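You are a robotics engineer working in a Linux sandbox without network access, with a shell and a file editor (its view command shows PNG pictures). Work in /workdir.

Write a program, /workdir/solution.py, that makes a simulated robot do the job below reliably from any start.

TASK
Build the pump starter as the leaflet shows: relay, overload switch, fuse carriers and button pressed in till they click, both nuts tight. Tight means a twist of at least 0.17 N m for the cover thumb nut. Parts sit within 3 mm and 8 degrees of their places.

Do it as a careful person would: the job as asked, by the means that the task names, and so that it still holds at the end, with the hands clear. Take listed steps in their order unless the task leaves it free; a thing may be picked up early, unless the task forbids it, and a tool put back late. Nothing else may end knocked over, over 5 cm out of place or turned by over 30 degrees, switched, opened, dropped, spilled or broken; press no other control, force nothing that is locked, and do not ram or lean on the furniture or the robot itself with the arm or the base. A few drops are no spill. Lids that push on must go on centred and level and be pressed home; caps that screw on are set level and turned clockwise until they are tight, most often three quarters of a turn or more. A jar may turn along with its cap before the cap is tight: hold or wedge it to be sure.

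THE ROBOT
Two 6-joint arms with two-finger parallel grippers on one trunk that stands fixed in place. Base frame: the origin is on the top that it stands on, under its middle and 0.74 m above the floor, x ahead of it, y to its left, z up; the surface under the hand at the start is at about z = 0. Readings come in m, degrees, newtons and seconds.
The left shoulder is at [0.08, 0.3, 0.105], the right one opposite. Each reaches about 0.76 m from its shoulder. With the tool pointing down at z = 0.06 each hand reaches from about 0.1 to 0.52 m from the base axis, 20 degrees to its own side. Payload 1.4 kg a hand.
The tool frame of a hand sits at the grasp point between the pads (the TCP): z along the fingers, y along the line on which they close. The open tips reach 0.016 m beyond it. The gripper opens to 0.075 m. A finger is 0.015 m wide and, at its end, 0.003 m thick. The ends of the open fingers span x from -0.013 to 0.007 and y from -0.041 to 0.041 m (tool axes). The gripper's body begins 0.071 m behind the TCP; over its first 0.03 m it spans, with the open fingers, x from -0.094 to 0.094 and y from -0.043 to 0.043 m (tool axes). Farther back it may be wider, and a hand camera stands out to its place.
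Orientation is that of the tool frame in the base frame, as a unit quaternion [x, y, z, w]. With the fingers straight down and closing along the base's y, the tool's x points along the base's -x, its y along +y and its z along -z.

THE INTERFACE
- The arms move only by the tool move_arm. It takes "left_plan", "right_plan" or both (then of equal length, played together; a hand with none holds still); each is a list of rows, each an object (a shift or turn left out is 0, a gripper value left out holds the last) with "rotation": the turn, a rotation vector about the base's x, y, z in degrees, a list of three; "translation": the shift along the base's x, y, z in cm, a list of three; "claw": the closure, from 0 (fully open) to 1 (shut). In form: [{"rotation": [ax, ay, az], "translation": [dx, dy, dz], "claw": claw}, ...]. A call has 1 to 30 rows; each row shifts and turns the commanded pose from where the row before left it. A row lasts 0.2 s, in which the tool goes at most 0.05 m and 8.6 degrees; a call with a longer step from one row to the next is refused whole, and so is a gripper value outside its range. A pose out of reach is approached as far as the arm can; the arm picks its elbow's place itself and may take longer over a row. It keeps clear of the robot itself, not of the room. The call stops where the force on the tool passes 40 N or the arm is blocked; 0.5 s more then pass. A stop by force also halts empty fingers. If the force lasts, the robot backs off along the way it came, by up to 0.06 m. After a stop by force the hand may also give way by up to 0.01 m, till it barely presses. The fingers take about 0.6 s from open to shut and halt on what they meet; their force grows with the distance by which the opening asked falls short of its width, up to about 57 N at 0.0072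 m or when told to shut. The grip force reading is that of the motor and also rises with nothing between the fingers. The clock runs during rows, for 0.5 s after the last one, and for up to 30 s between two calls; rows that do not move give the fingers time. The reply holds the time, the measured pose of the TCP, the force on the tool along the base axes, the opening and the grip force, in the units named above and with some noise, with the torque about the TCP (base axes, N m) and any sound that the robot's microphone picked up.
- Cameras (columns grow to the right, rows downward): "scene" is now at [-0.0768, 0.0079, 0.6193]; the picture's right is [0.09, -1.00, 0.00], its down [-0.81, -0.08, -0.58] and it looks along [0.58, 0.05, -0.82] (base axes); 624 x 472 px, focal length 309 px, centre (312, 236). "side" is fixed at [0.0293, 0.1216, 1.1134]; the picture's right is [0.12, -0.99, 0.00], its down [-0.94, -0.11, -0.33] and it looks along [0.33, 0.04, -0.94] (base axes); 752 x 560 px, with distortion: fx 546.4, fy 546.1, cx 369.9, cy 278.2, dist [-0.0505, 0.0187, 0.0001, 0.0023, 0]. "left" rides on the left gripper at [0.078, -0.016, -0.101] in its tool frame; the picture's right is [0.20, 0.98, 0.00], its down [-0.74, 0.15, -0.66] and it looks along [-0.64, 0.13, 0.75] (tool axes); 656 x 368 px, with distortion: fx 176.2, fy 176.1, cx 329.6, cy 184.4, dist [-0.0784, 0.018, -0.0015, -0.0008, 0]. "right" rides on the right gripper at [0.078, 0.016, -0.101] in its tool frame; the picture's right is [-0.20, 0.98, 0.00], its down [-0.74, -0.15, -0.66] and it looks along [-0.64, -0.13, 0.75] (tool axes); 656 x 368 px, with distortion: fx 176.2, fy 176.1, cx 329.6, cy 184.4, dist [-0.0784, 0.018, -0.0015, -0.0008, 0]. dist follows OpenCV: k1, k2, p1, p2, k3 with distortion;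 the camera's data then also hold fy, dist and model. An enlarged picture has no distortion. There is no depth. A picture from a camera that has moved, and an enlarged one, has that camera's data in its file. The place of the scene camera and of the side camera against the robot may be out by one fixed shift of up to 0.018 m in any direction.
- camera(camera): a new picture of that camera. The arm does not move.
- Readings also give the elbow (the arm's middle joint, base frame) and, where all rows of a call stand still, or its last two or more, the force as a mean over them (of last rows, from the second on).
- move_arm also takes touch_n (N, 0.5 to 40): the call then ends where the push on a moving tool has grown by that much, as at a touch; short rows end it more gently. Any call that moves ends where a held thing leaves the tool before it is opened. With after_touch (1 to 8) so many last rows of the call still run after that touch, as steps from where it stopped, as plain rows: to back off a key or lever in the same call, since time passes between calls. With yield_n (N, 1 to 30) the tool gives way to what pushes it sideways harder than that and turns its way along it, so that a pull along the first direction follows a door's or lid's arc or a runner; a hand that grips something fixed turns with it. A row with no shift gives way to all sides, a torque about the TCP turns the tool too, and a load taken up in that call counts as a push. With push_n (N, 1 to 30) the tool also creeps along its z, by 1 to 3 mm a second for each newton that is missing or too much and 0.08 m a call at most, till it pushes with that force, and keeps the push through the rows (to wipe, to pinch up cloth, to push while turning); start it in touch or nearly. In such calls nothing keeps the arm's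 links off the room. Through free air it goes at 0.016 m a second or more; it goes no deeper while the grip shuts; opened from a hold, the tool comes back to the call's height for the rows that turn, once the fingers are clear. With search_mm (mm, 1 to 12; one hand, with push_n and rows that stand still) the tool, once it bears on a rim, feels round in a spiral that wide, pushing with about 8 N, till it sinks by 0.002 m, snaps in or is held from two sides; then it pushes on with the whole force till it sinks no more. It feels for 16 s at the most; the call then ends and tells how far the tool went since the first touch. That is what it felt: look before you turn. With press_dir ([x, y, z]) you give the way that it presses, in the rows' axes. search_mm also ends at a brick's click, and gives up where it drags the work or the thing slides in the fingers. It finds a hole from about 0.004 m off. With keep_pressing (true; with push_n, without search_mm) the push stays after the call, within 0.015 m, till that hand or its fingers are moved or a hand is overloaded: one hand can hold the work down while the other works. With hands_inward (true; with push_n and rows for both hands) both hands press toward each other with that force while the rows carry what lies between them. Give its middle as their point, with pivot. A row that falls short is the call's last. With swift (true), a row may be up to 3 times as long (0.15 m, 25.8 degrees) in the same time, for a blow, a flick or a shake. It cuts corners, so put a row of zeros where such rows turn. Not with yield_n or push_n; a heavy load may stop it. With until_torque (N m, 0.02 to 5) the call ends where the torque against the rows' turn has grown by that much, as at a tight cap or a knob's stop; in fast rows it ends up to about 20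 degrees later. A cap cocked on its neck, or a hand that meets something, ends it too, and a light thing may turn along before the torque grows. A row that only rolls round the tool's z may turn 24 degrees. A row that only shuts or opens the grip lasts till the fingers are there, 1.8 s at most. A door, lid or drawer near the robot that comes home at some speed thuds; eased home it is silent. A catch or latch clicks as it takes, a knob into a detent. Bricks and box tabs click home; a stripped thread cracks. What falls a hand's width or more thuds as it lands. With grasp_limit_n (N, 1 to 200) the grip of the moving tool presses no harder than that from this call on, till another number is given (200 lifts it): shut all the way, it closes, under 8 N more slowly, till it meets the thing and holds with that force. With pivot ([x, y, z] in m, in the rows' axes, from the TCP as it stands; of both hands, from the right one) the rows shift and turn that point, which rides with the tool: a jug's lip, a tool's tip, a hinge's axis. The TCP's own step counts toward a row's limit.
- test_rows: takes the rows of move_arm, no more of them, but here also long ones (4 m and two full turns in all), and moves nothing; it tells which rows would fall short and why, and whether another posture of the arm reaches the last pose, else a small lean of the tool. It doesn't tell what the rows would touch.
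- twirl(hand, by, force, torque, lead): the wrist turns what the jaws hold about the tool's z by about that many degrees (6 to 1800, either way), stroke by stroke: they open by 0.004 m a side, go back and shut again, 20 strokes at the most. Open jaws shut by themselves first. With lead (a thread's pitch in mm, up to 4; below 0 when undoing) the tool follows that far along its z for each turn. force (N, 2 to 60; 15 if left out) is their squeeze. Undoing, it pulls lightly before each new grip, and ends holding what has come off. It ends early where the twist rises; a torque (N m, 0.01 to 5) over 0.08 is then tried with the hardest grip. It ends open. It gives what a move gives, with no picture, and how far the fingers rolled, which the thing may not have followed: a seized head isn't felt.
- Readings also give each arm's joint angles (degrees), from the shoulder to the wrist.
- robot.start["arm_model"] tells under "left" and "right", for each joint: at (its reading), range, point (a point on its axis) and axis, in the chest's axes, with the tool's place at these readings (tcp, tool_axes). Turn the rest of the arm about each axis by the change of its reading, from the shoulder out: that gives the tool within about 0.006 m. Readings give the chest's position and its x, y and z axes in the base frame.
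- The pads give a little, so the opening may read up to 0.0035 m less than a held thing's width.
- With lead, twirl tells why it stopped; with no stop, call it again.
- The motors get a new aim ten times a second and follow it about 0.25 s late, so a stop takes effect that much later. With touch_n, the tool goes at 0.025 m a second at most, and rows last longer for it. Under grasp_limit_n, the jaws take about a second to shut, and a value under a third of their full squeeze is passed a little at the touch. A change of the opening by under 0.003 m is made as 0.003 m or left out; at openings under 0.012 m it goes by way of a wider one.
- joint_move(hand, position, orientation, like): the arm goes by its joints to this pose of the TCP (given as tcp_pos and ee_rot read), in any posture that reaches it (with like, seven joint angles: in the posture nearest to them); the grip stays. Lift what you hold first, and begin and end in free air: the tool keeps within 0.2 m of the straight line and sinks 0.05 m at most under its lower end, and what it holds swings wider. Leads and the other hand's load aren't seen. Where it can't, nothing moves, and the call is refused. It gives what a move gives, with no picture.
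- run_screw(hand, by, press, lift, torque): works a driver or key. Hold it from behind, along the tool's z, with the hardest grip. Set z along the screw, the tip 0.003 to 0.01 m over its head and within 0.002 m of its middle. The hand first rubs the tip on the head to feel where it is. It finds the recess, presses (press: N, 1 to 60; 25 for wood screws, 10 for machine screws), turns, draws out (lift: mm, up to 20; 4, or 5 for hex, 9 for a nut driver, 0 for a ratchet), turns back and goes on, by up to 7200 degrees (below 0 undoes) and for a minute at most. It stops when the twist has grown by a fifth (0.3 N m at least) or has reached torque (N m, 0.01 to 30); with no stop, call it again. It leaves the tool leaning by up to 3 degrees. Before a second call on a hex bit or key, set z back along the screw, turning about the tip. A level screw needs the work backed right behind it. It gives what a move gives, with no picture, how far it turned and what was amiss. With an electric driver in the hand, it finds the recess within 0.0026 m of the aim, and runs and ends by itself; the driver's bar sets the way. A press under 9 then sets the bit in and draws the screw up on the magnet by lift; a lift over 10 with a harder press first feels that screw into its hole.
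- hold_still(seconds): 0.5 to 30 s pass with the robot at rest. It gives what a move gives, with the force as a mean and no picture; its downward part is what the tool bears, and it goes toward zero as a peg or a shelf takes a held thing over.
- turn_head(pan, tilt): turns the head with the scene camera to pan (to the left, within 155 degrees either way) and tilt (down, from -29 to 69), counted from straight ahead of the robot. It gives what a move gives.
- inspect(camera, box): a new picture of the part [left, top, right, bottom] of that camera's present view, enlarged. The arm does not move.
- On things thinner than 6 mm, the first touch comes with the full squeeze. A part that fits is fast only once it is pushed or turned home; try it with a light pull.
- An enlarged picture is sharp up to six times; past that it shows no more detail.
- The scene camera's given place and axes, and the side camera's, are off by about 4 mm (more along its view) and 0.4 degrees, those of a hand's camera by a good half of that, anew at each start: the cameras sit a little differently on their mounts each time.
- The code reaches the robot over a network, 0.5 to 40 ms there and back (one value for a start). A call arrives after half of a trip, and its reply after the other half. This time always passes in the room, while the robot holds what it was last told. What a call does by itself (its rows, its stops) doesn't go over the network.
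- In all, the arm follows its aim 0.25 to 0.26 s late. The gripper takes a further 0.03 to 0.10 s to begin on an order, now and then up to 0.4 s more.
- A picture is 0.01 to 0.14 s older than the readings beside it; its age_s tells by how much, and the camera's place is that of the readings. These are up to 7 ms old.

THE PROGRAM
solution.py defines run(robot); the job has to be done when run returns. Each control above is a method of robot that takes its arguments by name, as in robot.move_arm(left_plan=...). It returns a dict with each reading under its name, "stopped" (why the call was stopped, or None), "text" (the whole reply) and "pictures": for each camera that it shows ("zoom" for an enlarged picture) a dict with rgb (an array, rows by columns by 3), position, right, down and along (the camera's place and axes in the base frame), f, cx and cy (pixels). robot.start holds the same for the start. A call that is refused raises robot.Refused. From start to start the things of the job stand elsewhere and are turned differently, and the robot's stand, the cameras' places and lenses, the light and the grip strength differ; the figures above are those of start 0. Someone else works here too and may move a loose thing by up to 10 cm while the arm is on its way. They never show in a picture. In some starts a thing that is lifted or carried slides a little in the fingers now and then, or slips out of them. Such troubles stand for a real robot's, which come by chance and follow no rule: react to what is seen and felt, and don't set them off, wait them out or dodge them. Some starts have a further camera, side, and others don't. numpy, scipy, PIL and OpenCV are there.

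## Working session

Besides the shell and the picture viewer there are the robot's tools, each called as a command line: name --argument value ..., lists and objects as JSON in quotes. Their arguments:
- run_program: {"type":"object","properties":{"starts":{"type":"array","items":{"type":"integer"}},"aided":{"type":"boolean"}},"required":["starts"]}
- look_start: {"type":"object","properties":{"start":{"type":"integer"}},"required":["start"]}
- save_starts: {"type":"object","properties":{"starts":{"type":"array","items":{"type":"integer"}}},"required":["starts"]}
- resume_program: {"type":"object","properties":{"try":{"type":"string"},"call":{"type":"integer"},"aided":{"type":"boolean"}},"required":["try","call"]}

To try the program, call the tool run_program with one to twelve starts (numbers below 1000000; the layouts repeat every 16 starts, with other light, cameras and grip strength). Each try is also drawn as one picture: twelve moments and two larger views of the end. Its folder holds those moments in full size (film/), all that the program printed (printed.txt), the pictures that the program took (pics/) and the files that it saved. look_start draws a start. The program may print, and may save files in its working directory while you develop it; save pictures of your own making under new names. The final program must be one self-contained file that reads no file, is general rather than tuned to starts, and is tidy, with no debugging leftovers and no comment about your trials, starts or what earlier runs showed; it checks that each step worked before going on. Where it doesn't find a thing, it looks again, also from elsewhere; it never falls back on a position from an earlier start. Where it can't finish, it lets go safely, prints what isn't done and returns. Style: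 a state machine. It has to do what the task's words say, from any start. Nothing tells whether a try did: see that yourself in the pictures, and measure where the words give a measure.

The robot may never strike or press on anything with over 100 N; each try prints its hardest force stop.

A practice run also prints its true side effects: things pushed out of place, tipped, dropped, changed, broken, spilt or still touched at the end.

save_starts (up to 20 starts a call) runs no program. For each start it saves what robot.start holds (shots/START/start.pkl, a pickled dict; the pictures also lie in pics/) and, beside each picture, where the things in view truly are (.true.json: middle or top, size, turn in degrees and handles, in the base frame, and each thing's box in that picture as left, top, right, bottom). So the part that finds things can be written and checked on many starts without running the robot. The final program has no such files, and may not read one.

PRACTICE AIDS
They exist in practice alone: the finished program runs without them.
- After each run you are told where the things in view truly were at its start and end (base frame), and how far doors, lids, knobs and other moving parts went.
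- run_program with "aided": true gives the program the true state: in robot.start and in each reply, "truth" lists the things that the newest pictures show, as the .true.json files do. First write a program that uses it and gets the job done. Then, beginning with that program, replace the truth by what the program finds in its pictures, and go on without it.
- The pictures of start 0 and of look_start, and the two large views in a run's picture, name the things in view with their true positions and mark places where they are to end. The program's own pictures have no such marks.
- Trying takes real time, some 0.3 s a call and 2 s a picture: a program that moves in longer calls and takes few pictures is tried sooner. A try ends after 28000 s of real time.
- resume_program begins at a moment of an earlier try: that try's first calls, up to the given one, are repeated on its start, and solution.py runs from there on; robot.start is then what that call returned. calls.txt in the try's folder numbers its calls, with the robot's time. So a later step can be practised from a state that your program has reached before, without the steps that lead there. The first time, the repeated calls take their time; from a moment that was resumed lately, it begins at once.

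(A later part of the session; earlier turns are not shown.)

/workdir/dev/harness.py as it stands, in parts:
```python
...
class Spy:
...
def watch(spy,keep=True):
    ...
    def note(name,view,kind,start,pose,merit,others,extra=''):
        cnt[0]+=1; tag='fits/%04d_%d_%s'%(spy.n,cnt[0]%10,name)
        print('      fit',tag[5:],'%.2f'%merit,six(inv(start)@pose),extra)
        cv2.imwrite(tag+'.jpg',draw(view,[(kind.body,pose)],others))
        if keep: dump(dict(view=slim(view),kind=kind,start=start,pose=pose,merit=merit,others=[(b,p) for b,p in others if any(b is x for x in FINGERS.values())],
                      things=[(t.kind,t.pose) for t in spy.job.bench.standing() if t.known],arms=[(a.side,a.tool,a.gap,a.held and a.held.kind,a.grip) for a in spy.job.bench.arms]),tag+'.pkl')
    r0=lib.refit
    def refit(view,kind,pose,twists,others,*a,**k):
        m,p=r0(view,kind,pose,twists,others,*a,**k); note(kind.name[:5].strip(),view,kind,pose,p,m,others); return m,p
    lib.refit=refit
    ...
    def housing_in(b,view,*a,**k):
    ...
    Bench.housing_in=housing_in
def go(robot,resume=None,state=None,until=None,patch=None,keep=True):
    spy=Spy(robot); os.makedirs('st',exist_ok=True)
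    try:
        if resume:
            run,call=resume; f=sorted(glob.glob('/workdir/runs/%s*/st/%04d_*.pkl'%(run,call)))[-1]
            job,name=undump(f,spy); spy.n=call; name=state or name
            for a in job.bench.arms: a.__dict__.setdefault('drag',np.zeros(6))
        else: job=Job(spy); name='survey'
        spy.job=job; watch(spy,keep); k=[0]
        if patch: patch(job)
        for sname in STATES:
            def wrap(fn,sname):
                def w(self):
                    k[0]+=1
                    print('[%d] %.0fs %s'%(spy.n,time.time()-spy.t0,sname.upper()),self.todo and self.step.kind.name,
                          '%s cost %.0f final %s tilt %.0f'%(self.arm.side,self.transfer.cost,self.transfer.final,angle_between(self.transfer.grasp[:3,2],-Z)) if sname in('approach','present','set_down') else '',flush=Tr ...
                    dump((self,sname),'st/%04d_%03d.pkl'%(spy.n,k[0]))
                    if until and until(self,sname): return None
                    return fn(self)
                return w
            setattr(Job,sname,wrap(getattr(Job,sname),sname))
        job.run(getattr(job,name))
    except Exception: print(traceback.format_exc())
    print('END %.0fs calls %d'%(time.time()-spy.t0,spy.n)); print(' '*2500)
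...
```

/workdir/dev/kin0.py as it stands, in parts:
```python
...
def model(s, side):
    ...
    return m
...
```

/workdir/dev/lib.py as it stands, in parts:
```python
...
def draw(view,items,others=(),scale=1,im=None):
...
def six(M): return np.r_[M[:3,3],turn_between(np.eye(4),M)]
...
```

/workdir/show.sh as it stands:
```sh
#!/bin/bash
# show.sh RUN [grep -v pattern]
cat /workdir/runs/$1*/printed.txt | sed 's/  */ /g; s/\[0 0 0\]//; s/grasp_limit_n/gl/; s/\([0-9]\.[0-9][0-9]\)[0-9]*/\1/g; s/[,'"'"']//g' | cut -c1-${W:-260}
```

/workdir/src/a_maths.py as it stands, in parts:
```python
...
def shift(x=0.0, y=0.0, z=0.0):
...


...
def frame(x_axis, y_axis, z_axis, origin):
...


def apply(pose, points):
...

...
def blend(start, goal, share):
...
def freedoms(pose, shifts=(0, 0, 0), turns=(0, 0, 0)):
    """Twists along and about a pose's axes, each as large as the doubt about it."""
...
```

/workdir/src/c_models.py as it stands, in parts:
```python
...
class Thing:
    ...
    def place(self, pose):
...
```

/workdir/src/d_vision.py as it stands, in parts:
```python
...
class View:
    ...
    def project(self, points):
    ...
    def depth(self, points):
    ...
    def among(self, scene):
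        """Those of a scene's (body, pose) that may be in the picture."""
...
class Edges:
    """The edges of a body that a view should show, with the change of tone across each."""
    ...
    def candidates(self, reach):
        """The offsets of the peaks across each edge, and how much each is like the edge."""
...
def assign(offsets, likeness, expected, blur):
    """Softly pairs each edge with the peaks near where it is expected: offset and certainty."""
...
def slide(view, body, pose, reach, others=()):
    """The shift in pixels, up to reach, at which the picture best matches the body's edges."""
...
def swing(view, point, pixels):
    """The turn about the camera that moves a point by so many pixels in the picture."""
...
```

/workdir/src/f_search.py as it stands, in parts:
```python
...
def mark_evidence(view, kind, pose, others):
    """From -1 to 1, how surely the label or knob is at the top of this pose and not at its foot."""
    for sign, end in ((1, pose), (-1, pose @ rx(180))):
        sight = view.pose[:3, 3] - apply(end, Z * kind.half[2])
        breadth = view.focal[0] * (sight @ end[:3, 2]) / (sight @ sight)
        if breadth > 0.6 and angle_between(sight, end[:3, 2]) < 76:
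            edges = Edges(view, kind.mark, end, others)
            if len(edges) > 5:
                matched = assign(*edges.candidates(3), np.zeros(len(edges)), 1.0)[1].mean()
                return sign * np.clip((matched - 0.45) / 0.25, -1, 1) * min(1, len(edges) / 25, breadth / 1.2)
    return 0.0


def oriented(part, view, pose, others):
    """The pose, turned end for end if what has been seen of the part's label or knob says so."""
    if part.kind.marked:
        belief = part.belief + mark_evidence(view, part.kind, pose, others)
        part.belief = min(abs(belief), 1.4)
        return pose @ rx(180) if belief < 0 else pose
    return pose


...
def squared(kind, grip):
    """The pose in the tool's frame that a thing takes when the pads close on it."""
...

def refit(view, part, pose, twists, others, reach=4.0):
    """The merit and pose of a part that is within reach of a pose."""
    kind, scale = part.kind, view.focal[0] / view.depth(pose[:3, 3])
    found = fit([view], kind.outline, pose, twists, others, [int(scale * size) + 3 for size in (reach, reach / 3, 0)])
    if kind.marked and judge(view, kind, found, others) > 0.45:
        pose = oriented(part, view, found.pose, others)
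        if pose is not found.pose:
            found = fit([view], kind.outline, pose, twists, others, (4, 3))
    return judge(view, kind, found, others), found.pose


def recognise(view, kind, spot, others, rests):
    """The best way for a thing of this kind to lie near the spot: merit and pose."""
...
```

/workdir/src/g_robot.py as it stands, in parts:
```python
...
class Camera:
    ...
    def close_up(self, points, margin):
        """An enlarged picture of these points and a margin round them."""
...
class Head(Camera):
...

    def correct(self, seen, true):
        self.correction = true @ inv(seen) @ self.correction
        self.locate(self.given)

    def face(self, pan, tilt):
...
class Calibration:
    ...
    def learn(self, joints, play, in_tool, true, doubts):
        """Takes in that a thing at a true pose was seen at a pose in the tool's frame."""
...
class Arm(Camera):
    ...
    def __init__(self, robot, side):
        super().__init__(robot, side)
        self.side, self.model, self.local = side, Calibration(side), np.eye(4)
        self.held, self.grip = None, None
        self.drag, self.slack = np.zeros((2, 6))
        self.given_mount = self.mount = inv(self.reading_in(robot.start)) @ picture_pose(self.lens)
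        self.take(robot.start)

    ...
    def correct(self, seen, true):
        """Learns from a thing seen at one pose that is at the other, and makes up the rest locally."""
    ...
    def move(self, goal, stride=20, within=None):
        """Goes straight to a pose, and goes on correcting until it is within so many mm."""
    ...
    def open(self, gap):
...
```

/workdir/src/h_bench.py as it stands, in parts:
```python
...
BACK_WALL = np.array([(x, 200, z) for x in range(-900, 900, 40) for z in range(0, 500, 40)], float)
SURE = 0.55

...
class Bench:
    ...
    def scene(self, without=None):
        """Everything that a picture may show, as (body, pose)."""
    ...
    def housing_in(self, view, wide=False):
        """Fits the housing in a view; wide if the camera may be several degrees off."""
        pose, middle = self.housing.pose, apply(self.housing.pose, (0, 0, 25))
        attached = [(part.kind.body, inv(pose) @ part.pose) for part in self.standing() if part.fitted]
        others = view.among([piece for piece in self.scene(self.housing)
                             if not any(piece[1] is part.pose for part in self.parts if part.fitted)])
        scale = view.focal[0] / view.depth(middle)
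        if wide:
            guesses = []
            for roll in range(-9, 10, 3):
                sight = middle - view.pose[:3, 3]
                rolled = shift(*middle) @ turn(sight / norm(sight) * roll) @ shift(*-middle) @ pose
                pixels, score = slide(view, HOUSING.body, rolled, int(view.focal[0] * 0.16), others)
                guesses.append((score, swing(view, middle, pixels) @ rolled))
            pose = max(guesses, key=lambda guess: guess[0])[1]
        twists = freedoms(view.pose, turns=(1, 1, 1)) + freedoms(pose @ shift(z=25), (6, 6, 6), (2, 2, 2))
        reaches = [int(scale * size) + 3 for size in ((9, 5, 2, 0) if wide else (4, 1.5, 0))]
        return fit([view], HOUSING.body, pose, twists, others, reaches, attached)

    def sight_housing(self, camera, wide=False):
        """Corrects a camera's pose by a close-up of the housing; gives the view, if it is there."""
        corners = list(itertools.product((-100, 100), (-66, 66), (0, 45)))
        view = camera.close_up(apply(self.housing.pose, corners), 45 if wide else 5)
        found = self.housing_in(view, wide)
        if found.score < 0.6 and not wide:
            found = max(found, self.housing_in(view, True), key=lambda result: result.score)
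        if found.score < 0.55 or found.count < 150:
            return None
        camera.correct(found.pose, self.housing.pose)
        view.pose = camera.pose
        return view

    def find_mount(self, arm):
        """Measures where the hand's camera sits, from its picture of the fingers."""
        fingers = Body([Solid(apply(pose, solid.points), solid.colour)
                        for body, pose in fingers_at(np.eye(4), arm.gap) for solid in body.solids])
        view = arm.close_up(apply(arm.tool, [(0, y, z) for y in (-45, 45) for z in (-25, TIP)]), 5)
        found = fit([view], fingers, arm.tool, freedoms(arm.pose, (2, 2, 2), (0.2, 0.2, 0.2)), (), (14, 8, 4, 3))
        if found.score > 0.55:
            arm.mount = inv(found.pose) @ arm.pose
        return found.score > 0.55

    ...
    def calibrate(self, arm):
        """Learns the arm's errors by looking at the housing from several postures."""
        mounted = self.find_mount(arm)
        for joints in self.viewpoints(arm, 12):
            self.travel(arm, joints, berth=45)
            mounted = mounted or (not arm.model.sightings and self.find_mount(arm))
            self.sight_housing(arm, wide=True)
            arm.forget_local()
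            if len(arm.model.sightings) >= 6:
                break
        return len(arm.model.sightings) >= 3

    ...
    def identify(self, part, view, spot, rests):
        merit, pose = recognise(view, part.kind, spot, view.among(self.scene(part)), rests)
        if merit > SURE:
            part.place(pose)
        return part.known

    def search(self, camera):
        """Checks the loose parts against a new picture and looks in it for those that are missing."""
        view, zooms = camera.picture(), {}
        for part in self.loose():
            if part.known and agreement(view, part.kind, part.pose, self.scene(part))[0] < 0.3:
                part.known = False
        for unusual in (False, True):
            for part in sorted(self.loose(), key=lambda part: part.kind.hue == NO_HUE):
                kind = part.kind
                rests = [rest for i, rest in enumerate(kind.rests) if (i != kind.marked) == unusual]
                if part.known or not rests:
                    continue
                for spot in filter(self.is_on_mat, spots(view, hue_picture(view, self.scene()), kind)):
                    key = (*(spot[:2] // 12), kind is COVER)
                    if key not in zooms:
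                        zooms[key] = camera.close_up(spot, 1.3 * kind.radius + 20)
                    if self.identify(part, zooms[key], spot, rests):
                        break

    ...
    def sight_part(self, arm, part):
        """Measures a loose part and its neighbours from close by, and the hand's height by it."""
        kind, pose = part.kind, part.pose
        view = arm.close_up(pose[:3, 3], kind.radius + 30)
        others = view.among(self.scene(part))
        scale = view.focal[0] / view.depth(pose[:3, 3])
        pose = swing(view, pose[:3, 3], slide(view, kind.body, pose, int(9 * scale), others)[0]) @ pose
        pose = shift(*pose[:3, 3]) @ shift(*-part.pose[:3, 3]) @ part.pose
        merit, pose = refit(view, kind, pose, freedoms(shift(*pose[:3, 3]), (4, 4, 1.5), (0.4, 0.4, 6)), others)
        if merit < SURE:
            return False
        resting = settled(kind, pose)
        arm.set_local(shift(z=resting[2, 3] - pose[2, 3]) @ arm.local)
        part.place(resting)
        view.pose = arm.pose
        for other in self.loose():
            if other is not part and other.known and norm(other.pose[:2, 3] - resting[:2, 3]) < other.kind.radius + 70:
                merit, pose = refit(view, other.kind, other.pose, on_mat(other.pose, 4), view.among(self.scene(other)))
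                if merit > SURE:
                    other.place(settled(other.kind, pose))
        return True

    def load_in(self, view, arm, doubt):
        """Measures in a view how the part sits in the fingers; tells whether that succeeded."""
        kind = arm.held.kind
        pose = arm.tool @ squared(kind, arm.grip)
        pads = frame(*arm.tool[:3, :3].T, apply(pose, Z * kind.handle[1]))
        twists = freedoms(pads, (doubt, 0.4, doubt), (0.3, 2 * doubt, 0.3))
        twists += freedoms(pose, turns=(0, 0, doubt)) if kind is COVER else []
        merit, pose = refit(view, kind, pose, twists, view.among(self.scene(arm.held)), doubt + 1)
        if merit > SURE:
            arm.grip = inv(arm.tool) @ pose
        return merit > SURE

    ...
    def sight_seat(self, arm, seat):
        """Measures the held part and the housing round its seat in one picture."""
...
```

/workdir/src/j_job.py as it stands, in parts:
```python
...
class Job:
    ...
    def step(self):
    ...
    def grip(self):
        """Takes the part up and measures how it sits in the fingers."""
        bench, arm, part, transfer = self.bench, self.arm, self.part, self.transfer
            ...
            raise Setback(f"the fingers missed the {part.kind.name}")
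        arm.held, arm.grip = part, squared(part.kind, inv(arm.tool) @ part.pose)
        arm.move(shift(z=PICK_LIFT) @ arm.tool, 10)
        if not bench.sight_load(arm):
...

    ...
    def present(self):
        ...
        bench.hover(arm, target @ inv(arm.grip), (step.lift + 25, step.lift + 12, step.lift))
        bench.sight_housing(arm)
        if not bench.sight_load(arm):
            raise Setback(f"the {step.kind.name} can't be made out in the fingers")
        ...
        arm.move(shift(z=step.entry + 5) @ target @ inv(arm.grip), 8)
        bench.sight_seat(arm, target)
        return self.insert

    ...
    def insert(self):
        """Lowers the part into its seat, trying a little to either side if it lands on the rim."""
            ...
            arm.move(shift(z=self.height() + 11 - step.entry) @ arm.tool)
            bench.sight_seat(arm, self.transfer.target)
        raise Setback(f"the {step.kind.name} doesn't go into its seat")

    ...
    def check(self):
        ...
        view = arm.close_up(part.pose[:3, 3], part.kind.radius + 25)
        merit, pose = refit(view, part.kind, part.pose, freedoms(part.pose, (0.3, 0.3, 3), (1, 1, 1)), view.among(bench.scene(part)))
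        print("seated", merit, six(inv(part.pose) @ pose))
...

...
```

View /tmp/a.png

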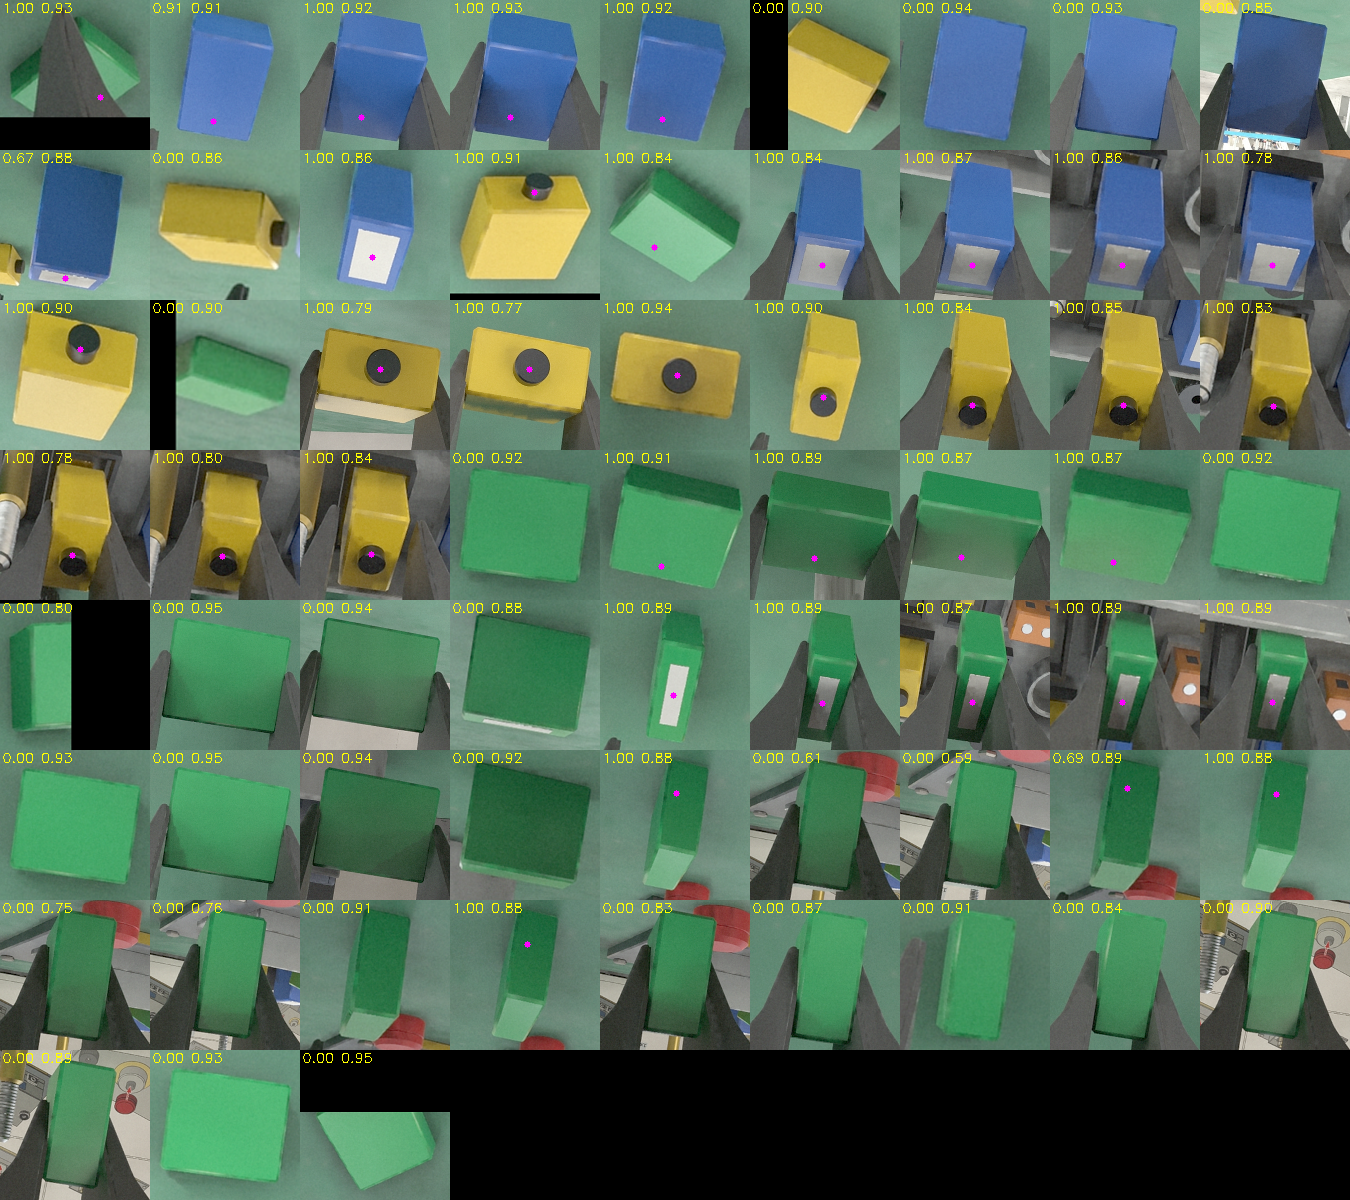

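```bash
cd /workdir; python3 - <<'E'
p='src/f_search.py'; s=open(p).read()
a=s.index('    for sign, end in ((1, pose)'); b=s.index('def oriented')
s=s[:a]+'''    evidence = 0.0
    for sign, end in ((1, pose), (-1, pose @ rx(180))):
        sight = view.pose[:3, 3] - apply(end, Z * kind.half[2])
        facing = 0.7 if kind is OVERLOAD else sight @ end[:3, 2] / norm(sight)
        breadth = facing * view.focal[0] / norm(sight)
        edges = Edges(view, kind.mark, end, others) if facing > 0.24 and breadth > 0.6 else ()
        if len(edges) > 5:
            matched = assign(*edges.candidates(3), np.zeros(len(edges)), 1.0)[1].mean()
            evidence += sign * np.clip((matched - 0.45) / 0.25, -1, 1) * min(1, len(edges) / 25, breadth / 1.2)
    return np.clip(evidence, -1, 1)


'''+s[b:]
open(p,'w').write(s)

p='src/h_bench.py'; s=open(p).read()
s=s.replace('''        twists = freedoms(view.pose, turns=(1, 1, 1)) + freedoms(pose @ shift(z=25), (6, 6, 6), (2, 2, 2))
''','''        doubt = 2.0 if wide else 0.35
        twists = freedoms(view.pose, turns=[doubt / 2] * 3) + freedoms(pose @ shift(z=25), [4 * doubt] * 3, [doubt] * 3)
''')
a=s.index('    def sight_housing'); b=s.index('    def find_mount')
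s=s[:a]+'''    def sight_housing(self, arm, wide=False, learn=False):
        """Corrects an arm's pose by a close-up of the housing; gives the view, if it is there."""
        corners = list(itertools.product((-100, 100), (-66, 66), (0, 45)))
        view = arm.close_up(apply(self.housing.pose, corners), 45 if wide else 5)
        found = self.housing_in(view, wide)
        if found.score < 0.6 and not wide:
            wider = self.housing_in(view, True)
            found = wider if wider.score > found.score + 0.08 and wider.count > 400 else found
        if found.score < 0.55 or found.count < 150:
            return None
        arm.correct(found.pose, self.housing.pose, learn and found.count > 600)
        view.pose = arm.pose
        return view

'''+s[b:]
s=s.replace("self.sight_housing(arm, wide=True)","self.sight_housing(arm, wide=True, learn=True)")
s=s.replace('''        merit, pose = recognise(view, part.kind, spot, view.among(self.scene(part)), rests)
        if merit > SURE:
            part.place(pose)
''','''        others = view.among(self.scene(part))
        merit, pose = recognise(view, part.kind, spot, others, rests)
        if merit > SURE:
            part.belief = 0.0
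            part.place(oriented(part, view, pose, others))
''')
s=s.replace("self.scene(part))[0] < 0.3","self.scene(part)) < 0.3")
s=s.replace("merit, pose = refit(view, kind, pose, freedoms(shift","merit, pose = refit(view, part, pose, freedoms(shift").replace("refit(view, other.kind, other.pose","refit(view, other, other.pose")
a=s.index('    def load_in')
s=s[:a]+'''    def load_in(self, view, arm, grip, doubt):
        """The merit and the grip of the held part, as a view shows it within doubt of this grip."""
        kind = arm.held.kind
        pose = arm.tool @ squared(kind, grip)
        pads = frame(*arm.tool[:3, :3].T, apply(pose, Z * kind.handle[1]))
        twists = freedoms(pads, (doubt, 0.4, doubt), (0.4, 2 * doubt, 0.4))
        twists += freedoms(pose, turns=(0, 0, doubt)) if kind is COVER else []
        merit, pose = refit(view, arm.held, pose, twists, view.among(self.scene(arm.held)), doubt)
        return merit, inv(arm.tool) @ pose

    def sight_load(self, arm):
        """Measures how the part sits in the fingers; tells whether it can be made out there.

        Where it hasn't moved in the picture, the clearest measurement so far stays.
        """
        kind = arm.held.kind
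        view = arm.close_up(apply(arm.tool @ arm.grip, kind.body.points), 9)
        merit, grip = self.load_in(view, arm, arm.grip, 3)
        for pitch in (0, 10, -10, 22, -22):
            if merit < CLEAR:
                pose = arm.tool @ ry(pitch) @ arm.grip
                reach = int(12 * view.focal[0] / view.depth(pose[:3, 3]))
                pixels = slide(view, kind.outline, pose, reach, view.among(self.scene(arm.held)))[0]
                guess = inv(arm.tool) @ swing(view, pose[:3, 3], pixels) @ pose
                merit, grip = max((merit, grip), self.load_in(view, arm, guess, 4), key=lambda result: result[0])
        before, after = (view.project(apply(arm.tool @ pose, kind.body.points)) for pose in (arm.grip, grip))
        moved = norm(after - before, axis=1).max() * view.depth(arm.tool[:3, 3]) / view.focal[0]
        if merit > SURE and (moved > 0.6 or merit > arm.grip_merit):
            arm.grip, arm.grip_merit = grip, merit
        return merit > SURE
'''
s=s.replace("SURE = 0.55","SURE, CLEAR = 0.55, 0.72")
open(p,'w').write(s)

p='src/g_robot.py'; s=open(p).read()
s=s.replace("self.held, self.grip = None, None","self.held, self.grip, self.grip_merit = None, None, 0.0")
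s=s.replace('''    def correct(self, seen, true):
        """Learns from a thing seen at one pose that is at the other, and makes up the rest locally."""
        in_tool = inv(self.tool) @ seen
        self.model.learn(''','''    def correct(self, seen, true, learn):
        """Takes in that a thing seen at one pose is at the other: for here, and with learn for good."""
        in_tool = inv(self.tool) @ seen
        if learn:
            self.model.learn(''')
open(p,'w').write(s)

p='src/j_job.py'; s=open(p).read()
s=s.replace("squared(part.kind, inv(arm.tool) @ part.pose)","squared(part.kind, inv(arm.tool) @ part.pose)\n        arm.grip_merit = 0.0")
s=s.replace('''        bench.sight_housing(arm)
        if not bench.sight_load''','''        bench.sight_housing(arm, learn=True)
        if not bench.sight_load''')
s=s.replace("bench.sight_seat(arm, target)","bench.sight_housing(arm)").replace("bench.sight_seat(arm, self.transfer.target)","bench.sight_housing(arm), bench.sight_load(arm)").replace("refit(view, part.kind,","refit(view, part,")
open(p,'w').write(s)

p='dev/harness.py'; s=open(p).read()
s=s.replace('''    def refit(view,kind,pose,twists,others,*a,**k):
        m,p=r0(view,kind,pose,twists,others,*a,**k); note''','''    def refit(view,part,pose,twists,others,*a,**k):
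        kind=part.kind; m,p=r0(view,part,pose,twists,others,*a,**k); note''')
s=s.replace("draw(view,[(kind.body,pose)],others)","draw(view,[(kind.body if kind is HOUSING else kind.outline,pose)],others)")
s=s.replace("a.__dict__.setdefault('drag',np.zeros(6))","a.__dict__.setdefault('drag',np.zeros(6)); a.__dict__.setdefault('grip_merit',0.0)\n            for t in job.bench.parts: t.__dict__.setdefault('belief',0.0)")
s=s.replace("def go(robot,resume=None,state=None,until=None,patch=None,keep=True):","def go(robot,resume=None,state=None,until=None,patch=None,keep=True,script=None):").replace("        job.run(getattr(job,name))","        script(job,spy) if script else job.run(getattr(job,name))")
open(p,'w').write(s)
E
cat > solution.py <<'E'
import sys; sys.path.insert(0,'/workdir/dev')
from harness import *
def script(job,spy):
    b,arm=job.bench,job.arm; T=job.transfer.target; H=b.housing.pose
    T[:3,3]=apply(H,job.step.seat[:3,3])
    def rel(): return six(inv(T)@arm.tool@arm.grip)
    def to(x,z,tilt=0,stride=20,n=1,tol=0.5):
        goal=T@shift(x,0,z)@ry(tilt)@inv(arm.grip)
        for k in range(n):
            arm.move(blend(arm.tool,goal,0.85 if n>1 else 1),stride)
            r=rel()
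            if abs(r[0]-x)<tol and abs(r[1])<tol and abs(r[2]-z)<1.2: break
    to(0,40); b.sight_housing(arm); b.sight_load(arm); print('grip',six(arm.grip))
    for off in (0,1,-1,2,-2):
        to(off,27,n=2); b.sight_housing(arm); to(off,25,n=5,stride=1.2); print('ABOVE',off,rel())
        to(off,13,stride=1.2); r=rel(); b.sight_housing(arm); print('RESULT',off,r,rel())
        arm.move(shift(z=36-rel()[2])@arm.tool,3); b.sight_load(arm); print('grip',six(arm.grip))
    for tilt in (10,-10):
      s=np.sign(tilt)
      for off in (0,1.5,-1.5):
        to(off-2*s,30,tilt,n=2); b.sight_housing(arm); to(off-2*s,27,tilt,n=3,stride=1.5,tol=.7); print('ABOVE',tilt,off,rel())
        to(off-1*s,17.5,tilt,stride=1.5); print('DOWN',rel())
        to(off+5*s,15.5,tilt,stride=1.5); print('SLID',rel())
        to(off+3*s,12,tilt/3,stride=1.5); print('UP',rel())
        to(off,8,0,stride=1.5); r=rel(); b.sight_housing(arm); print('RESULT',tilt,off,r,rel())
        arm.move(shift(z=38-rel()[2])@arm.tool,3); b.sight_load(arm); print('grip',six(arm.grip))
def run(robot):
    go(robot,resume=('018',251),script=script)
E
```

```text
(no output)
```

resume_program --try "018_start0" --call 251

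```text
start 0: the program ran to its end; ended at 535 s after 124 calls; force stops 0; side effects: sb grommet is still touched; picture: runs/019_start0/film.png
truly, at the start (base frame, m): run capacitor middle [0.505, 0.277, 0.031], turned 12.0 degrees; terminal block middle [0.397, 0.207, 0.011], turned 154.0 degrees; cable grommet middle [0.504, 0.134, 0.011], turned -146.0 degrees; cable grommet middle [0.459, 0.109, 0.011], turned 121.0 degrees; starter cover middle [0.24, -0.116, 0.032], turned -131.0 degrees; start relay middle [0.385, 0.335, 0.011], turned 153.0 degrees; overload switch middle [0.341, 0.422, 0.009], turned -15.0 degrees; fuse carrier middle [0.473, 0.224, 0.007], turned -145.0 degrees; fuse carrier middle [0.286, 0.261, 0.007], turned 115.0 degrees; cover thumb nut middle [0.394, 0.038, 0.009], turned -100.0 degrees; cover thumb nut middle [0.367, -0.025, 0.009], turned 103.0 degrees; stop button middle [0.194, 0.087, 0.008], turned 29.0 degrees; leaflet middle [0.522, -0.148, 0.133], turned -133.0 degrees
truly, at the end (base frame, m): run capacitor middle [0.374, 0.099, 0.043], turned -80.0 degrees; terminal block middle [0.335, 0.119, 0.023], turned 45.0 degrees; cable grommet middle [0.317, 0.153, 0.062], turned -135.0 degrees; cable grommet middle [0.459, 0.109, 0.011], turned 121.0 degrees; starter cover middle [0.24, -0.116, 0.032], turned -131.0 degrees; start relay middle [0.342, 0.065, 0.031], turned -135.0 degrees; overload switch middle [0.313, 0.035, 0.032], turned -135.0 degrees; fuse carrier middle [0.473, 0.224, 0.007], turned -145.0 degrees; fuse carrier middle [0.356, 0.282, 0.007], turned 114.0 degrees; cover thumb nut middle [0.394, 0.038, 0.009], turned -100.0 degrees; cover thumb nut middle [0.367, -0.025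, 0.009], turned 103.0 degrees; stop button middle [0.194, 0.087, 0.008], turned 29.0 degrees; leaflet middle [0.522, -0.148, 0.133], turned -133.0 degrees
```

```bash
cd /workdir; W=200 ./show.sh 019 | grep -E "grip|ABOVE|RESULT|DOWN|SLID|UP|END|Trace|Error"; W=150 ./show.sh 019 | grep fit | head -24
```

```text
grip [ -0.42 -0.1 13.37 0.17 -167.25 -0.77]
ABOVE 0 [ 0.37 0.36 25.23 0.29 0.21 -0.03]
RESULT 0 [ 0.07 -0.55 13.64 0.07 -0.4 -0.34] [-0.35 -0.46 13.34 0.12 -0.39 -0.08]
grip [ -0.42 -0.1 13.37 0.17 -167.25 -0.77]
ABOVE 1 [ 1.18 -0.31 25.39 -0.08 -0.04 0.08]
RESULT 1 [ 1.2 -0.29 21.68 -0.59 -0.18 0.07] [ 0.7 -0.48 21.62 -0.67 -0.3 -0.13]
grip [ -0.18 -0.01 15.97 0.13 -169.58 -0.28]
ABOVE -1 [-1.22 0.43 25.06 0.19 0.14 -0.26]
RESULT -1 [-0.89 -0.12 19.74 -0.34 -0.09 -0.31] [-2.6 -0.3 19.83 -0.44 -0.02 -0.39]
grip [ -0.23 -0. 16.06 0.16 -169.45 -0.34]
ABOVE 2 [ 2.27 0.26 24.3 0.08 0.04 -0.01]
RESULT 2 [ 1.9 0.62 19.72 -0.07 -0.01 -0.06] [ 1.54 0.18 19.53 -0.2 -0.01 -0.02]
grip [ -0.23 -0. 16.06 0.16 -169.45 -0.34]
ABOVE -2 [-1.77 0.26 24.6 0.17 0.04 0.03]
RESULT -2 [-1.81 0.17 19.9 0.18 0.04 -0. ] [-2.39 0.27 19.86 0.21 0.05 -0.15]
grip [ -0.22 -0. 16.05 0.14 -169.54 -0.31]
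ABOVE 10 0 [-2.5 0.09 25.84 0.14 10.19 -0.07]
DOWN [ 0.34 -0.31 18.95 -0.16 9.81 -0.08]
SLID [ 1.78 -0.06 16.13 -0.02 10.6 -0.19]
UP [ 0.76 -0.09 11.1 -0.23 4.05 -0.17]
RESULT 10 0 [ 1.48 -0.04 8.03 0.06 0.04 -0.03] [ 0.37 0.48 7.7 0.1 0.03 -0.02]
grip [ -0.22 -0. 16.05 0.14 -169.54 -0.31]
ABOVE 10 1.5 [-0.11 -0.54 25.94 -0.17 10.1 0.04]
DOWN [ 0.09 0.12 18.35 0.29 10.02 0.04]
SLID [ 2.63 -0.1 17.62 -0.06 10.25 -0.2 ]
UP [ 2.24 0.21 11.48 -0.16 4.51 -0.15]
RESULT 10 1.5 [ 2.11 0.09 7.61 -0.21 0.04 0.06] [ 0.44 0.14 7.16 -0.27 0.13 0.21]
grip [ -0.22 -0. 16.05 0.14 -169.54 -0.31]
ABOVE 10 -1.5 [-3.8 0.54 26.53 0.12 10.14 -0.36]
DOWN [-3.31 0.44 20.73 -0.16 10.02 0.3 ]
SLID [-1.89 0.42 20.16 -0.39 10.95 -0.17]
UP [-2.86 -0.34 20.91 -0.88 4.5 -0.77]
RESULT 10 -1.5 [-1.69 -0.85 19.97 -0.71 0.3 -0.29] [-3.04 -0.49 20.97 -0.9 0.42 -0.33]
grip [ 0.55 0.01 17.24 0.53 -166.13 -0.12]
ABOVE -10 0 [ 2.56 -0.17 26.84 -0.06 -10.04 -0.01]
DOWN [ 0.95 0.17 19.01 -0.12 -10.03 0.28]
SLID [ -2.04 -0.56 18.08 -0.41 -10.7 -0.18]
UP [-1.4 -0.75 18.78 -0.26 -4.32 0.01]
RESULT -10 0 [-0.77 -0.33 19.24 -1.32 0.4 -0.41] [ 0.48 -0.37 19.32 -1.37 0.28 -0.46]
grip [ 0.55 0.01 17.24 0.53 -166.13 -0.12]
ABOVE -10 1.5 [ 3.81 0.15 27.71 0.04 -10.01 0.06]
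DOWN [ 2.57 -0.91 20.86 -0.11 -10.05 -0.07]
SLID [ 1.76 -0.62 18.27 -0.13 -11.21 0.05]
UP [ 1.91 -0.49 18.71 -0.73 -4.88 0.27]
RESULT -10 1.5 [ 2.27 -0.37 18.96 -0.98 -0.37 -0.65] [ 2.87 -0.37 19.32 -1.05 -0.49 -0.79]
grip [ 0.55 0.01 17.24 0.53 -166.13 -0.12]
ABOVE -10 -1.5 [-0.18 -0.24 27.34 -0.1 -9.81 -0.16]
DOWN [ 0.43 0.18 18.02 0.03 -10.21 -0.03]
SLID [ -1.82 -0.14 18.01 -0.1 -11.01 0.44]
UP [-1.58 -0.44 12.73 0.06 -4.25 -0.01]
RESULT -10 -1.5 [-1.72 -0.08 6.89 0.25 -0.17 0.18] [-0.31 -0.13 6.85 0.35 -0.36 0.22]
grip [ 0.49 -0.01 17.34 0.26 -166.15 -0.29]
END 216s calls 375
 fit 0253_1_hous 0.70 [-1.45 -0.62 -0.03 0.16 -0.15 0.15] 1007
 fit 0254_2_gromm 0.92 [-1.71 -0.1 1.87 -0.51 1.61 -0.16] 
 fit 0257_3_hous 0.70 [ 0.98 0.82 -0. -0.04 -0.07 0.05] 949
 fit 0262_4_hous 0.69 [ 0.9 0.42 0.03 0.08 0.01 -0.26] 983
 fit 0264_5_gromm 0.77 [ 0.24 -0. -0.21 -0.2 -0.87 -0.15] 
 fit 0267_6_hous 0.70 [-0.67 0.25 0.28 0.1 0.05 0.26] 982
 fit 0273_7_hous 0.70 [-0.12 0.02 -0.34 -0.04 -0.1 0.1 ] 965
 fit 0275_8_gromm 0.73 [ 0.33 -0.01 -2.59 -0.18 -2.33 -0.11] 
 fit 0278_9_hous 0.69 [ 1.02 -0.24 0.3 0.08 -0.1 -0.38] 1010
 fit 0282_0_hous 0.70 [-1.2 -0.09 -0.52 -0.13 0.05 0.07] 1016
 fit 0284_1_gromm 0.73 [ 0.07 -0. -0.07 -0.22 0.13 -0.13] 
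 fit 0287_2_hous 0.67 [ 0.21 -0.03 0.3 0.04 -0.06 0.12] 968
 fit 0291_3_hous 0.69 [ 0.4 -0.1 -0.23 -0.07 0.02 -0.12] 960
 fit 0293_4_gromm 0.73 [ 0.04 0.01 -0.05 -0.12 -0.4 -0.14] 
 fit 0296_5_hous 0.70 [-0.42 -0.29 0.11 0.09 -0.03 -0.09] 1014
 fit 0300_6_hous 0.69 [ 0.04 0.45 -0.17 0. 0.03 0. ] 1006
 fit 0302_7_gromm 0.86 [-0.01 -0. 0.01 -0.2 -0.09 -0.12] 
 fit 0305_8_hous 0.72 [-0.24 -0.89 0.15 -0.19 -0.07 0.29] 1123
 fit 0312_9_hous 0.70 [ 0.03 0.99 0.16 0.1 0.1 -0.13] 996
 fit 0314_0_gromm 0.73 [ 0.05 0.01 -0.06 -0.11 -0.52 -0.15] 
 fit 0317_1_hous 0.73 [ 0.27 -0.41 0.05 0.06 -0.03 0.25] 1136
 fit 0324_2_hous 0.70 [-0.82 0.39 0.03 -0.02 0.15 -0.17] 999
 fit 0326_3_gromm 0.72 [ 0.08 0.02 -0.08 -0.13 -0.37 -0.14] 
 fit 0326_4_gromm 0.71 [-0.06 0.02 -0.27 -0.13 -0.29 -0.14] 
```

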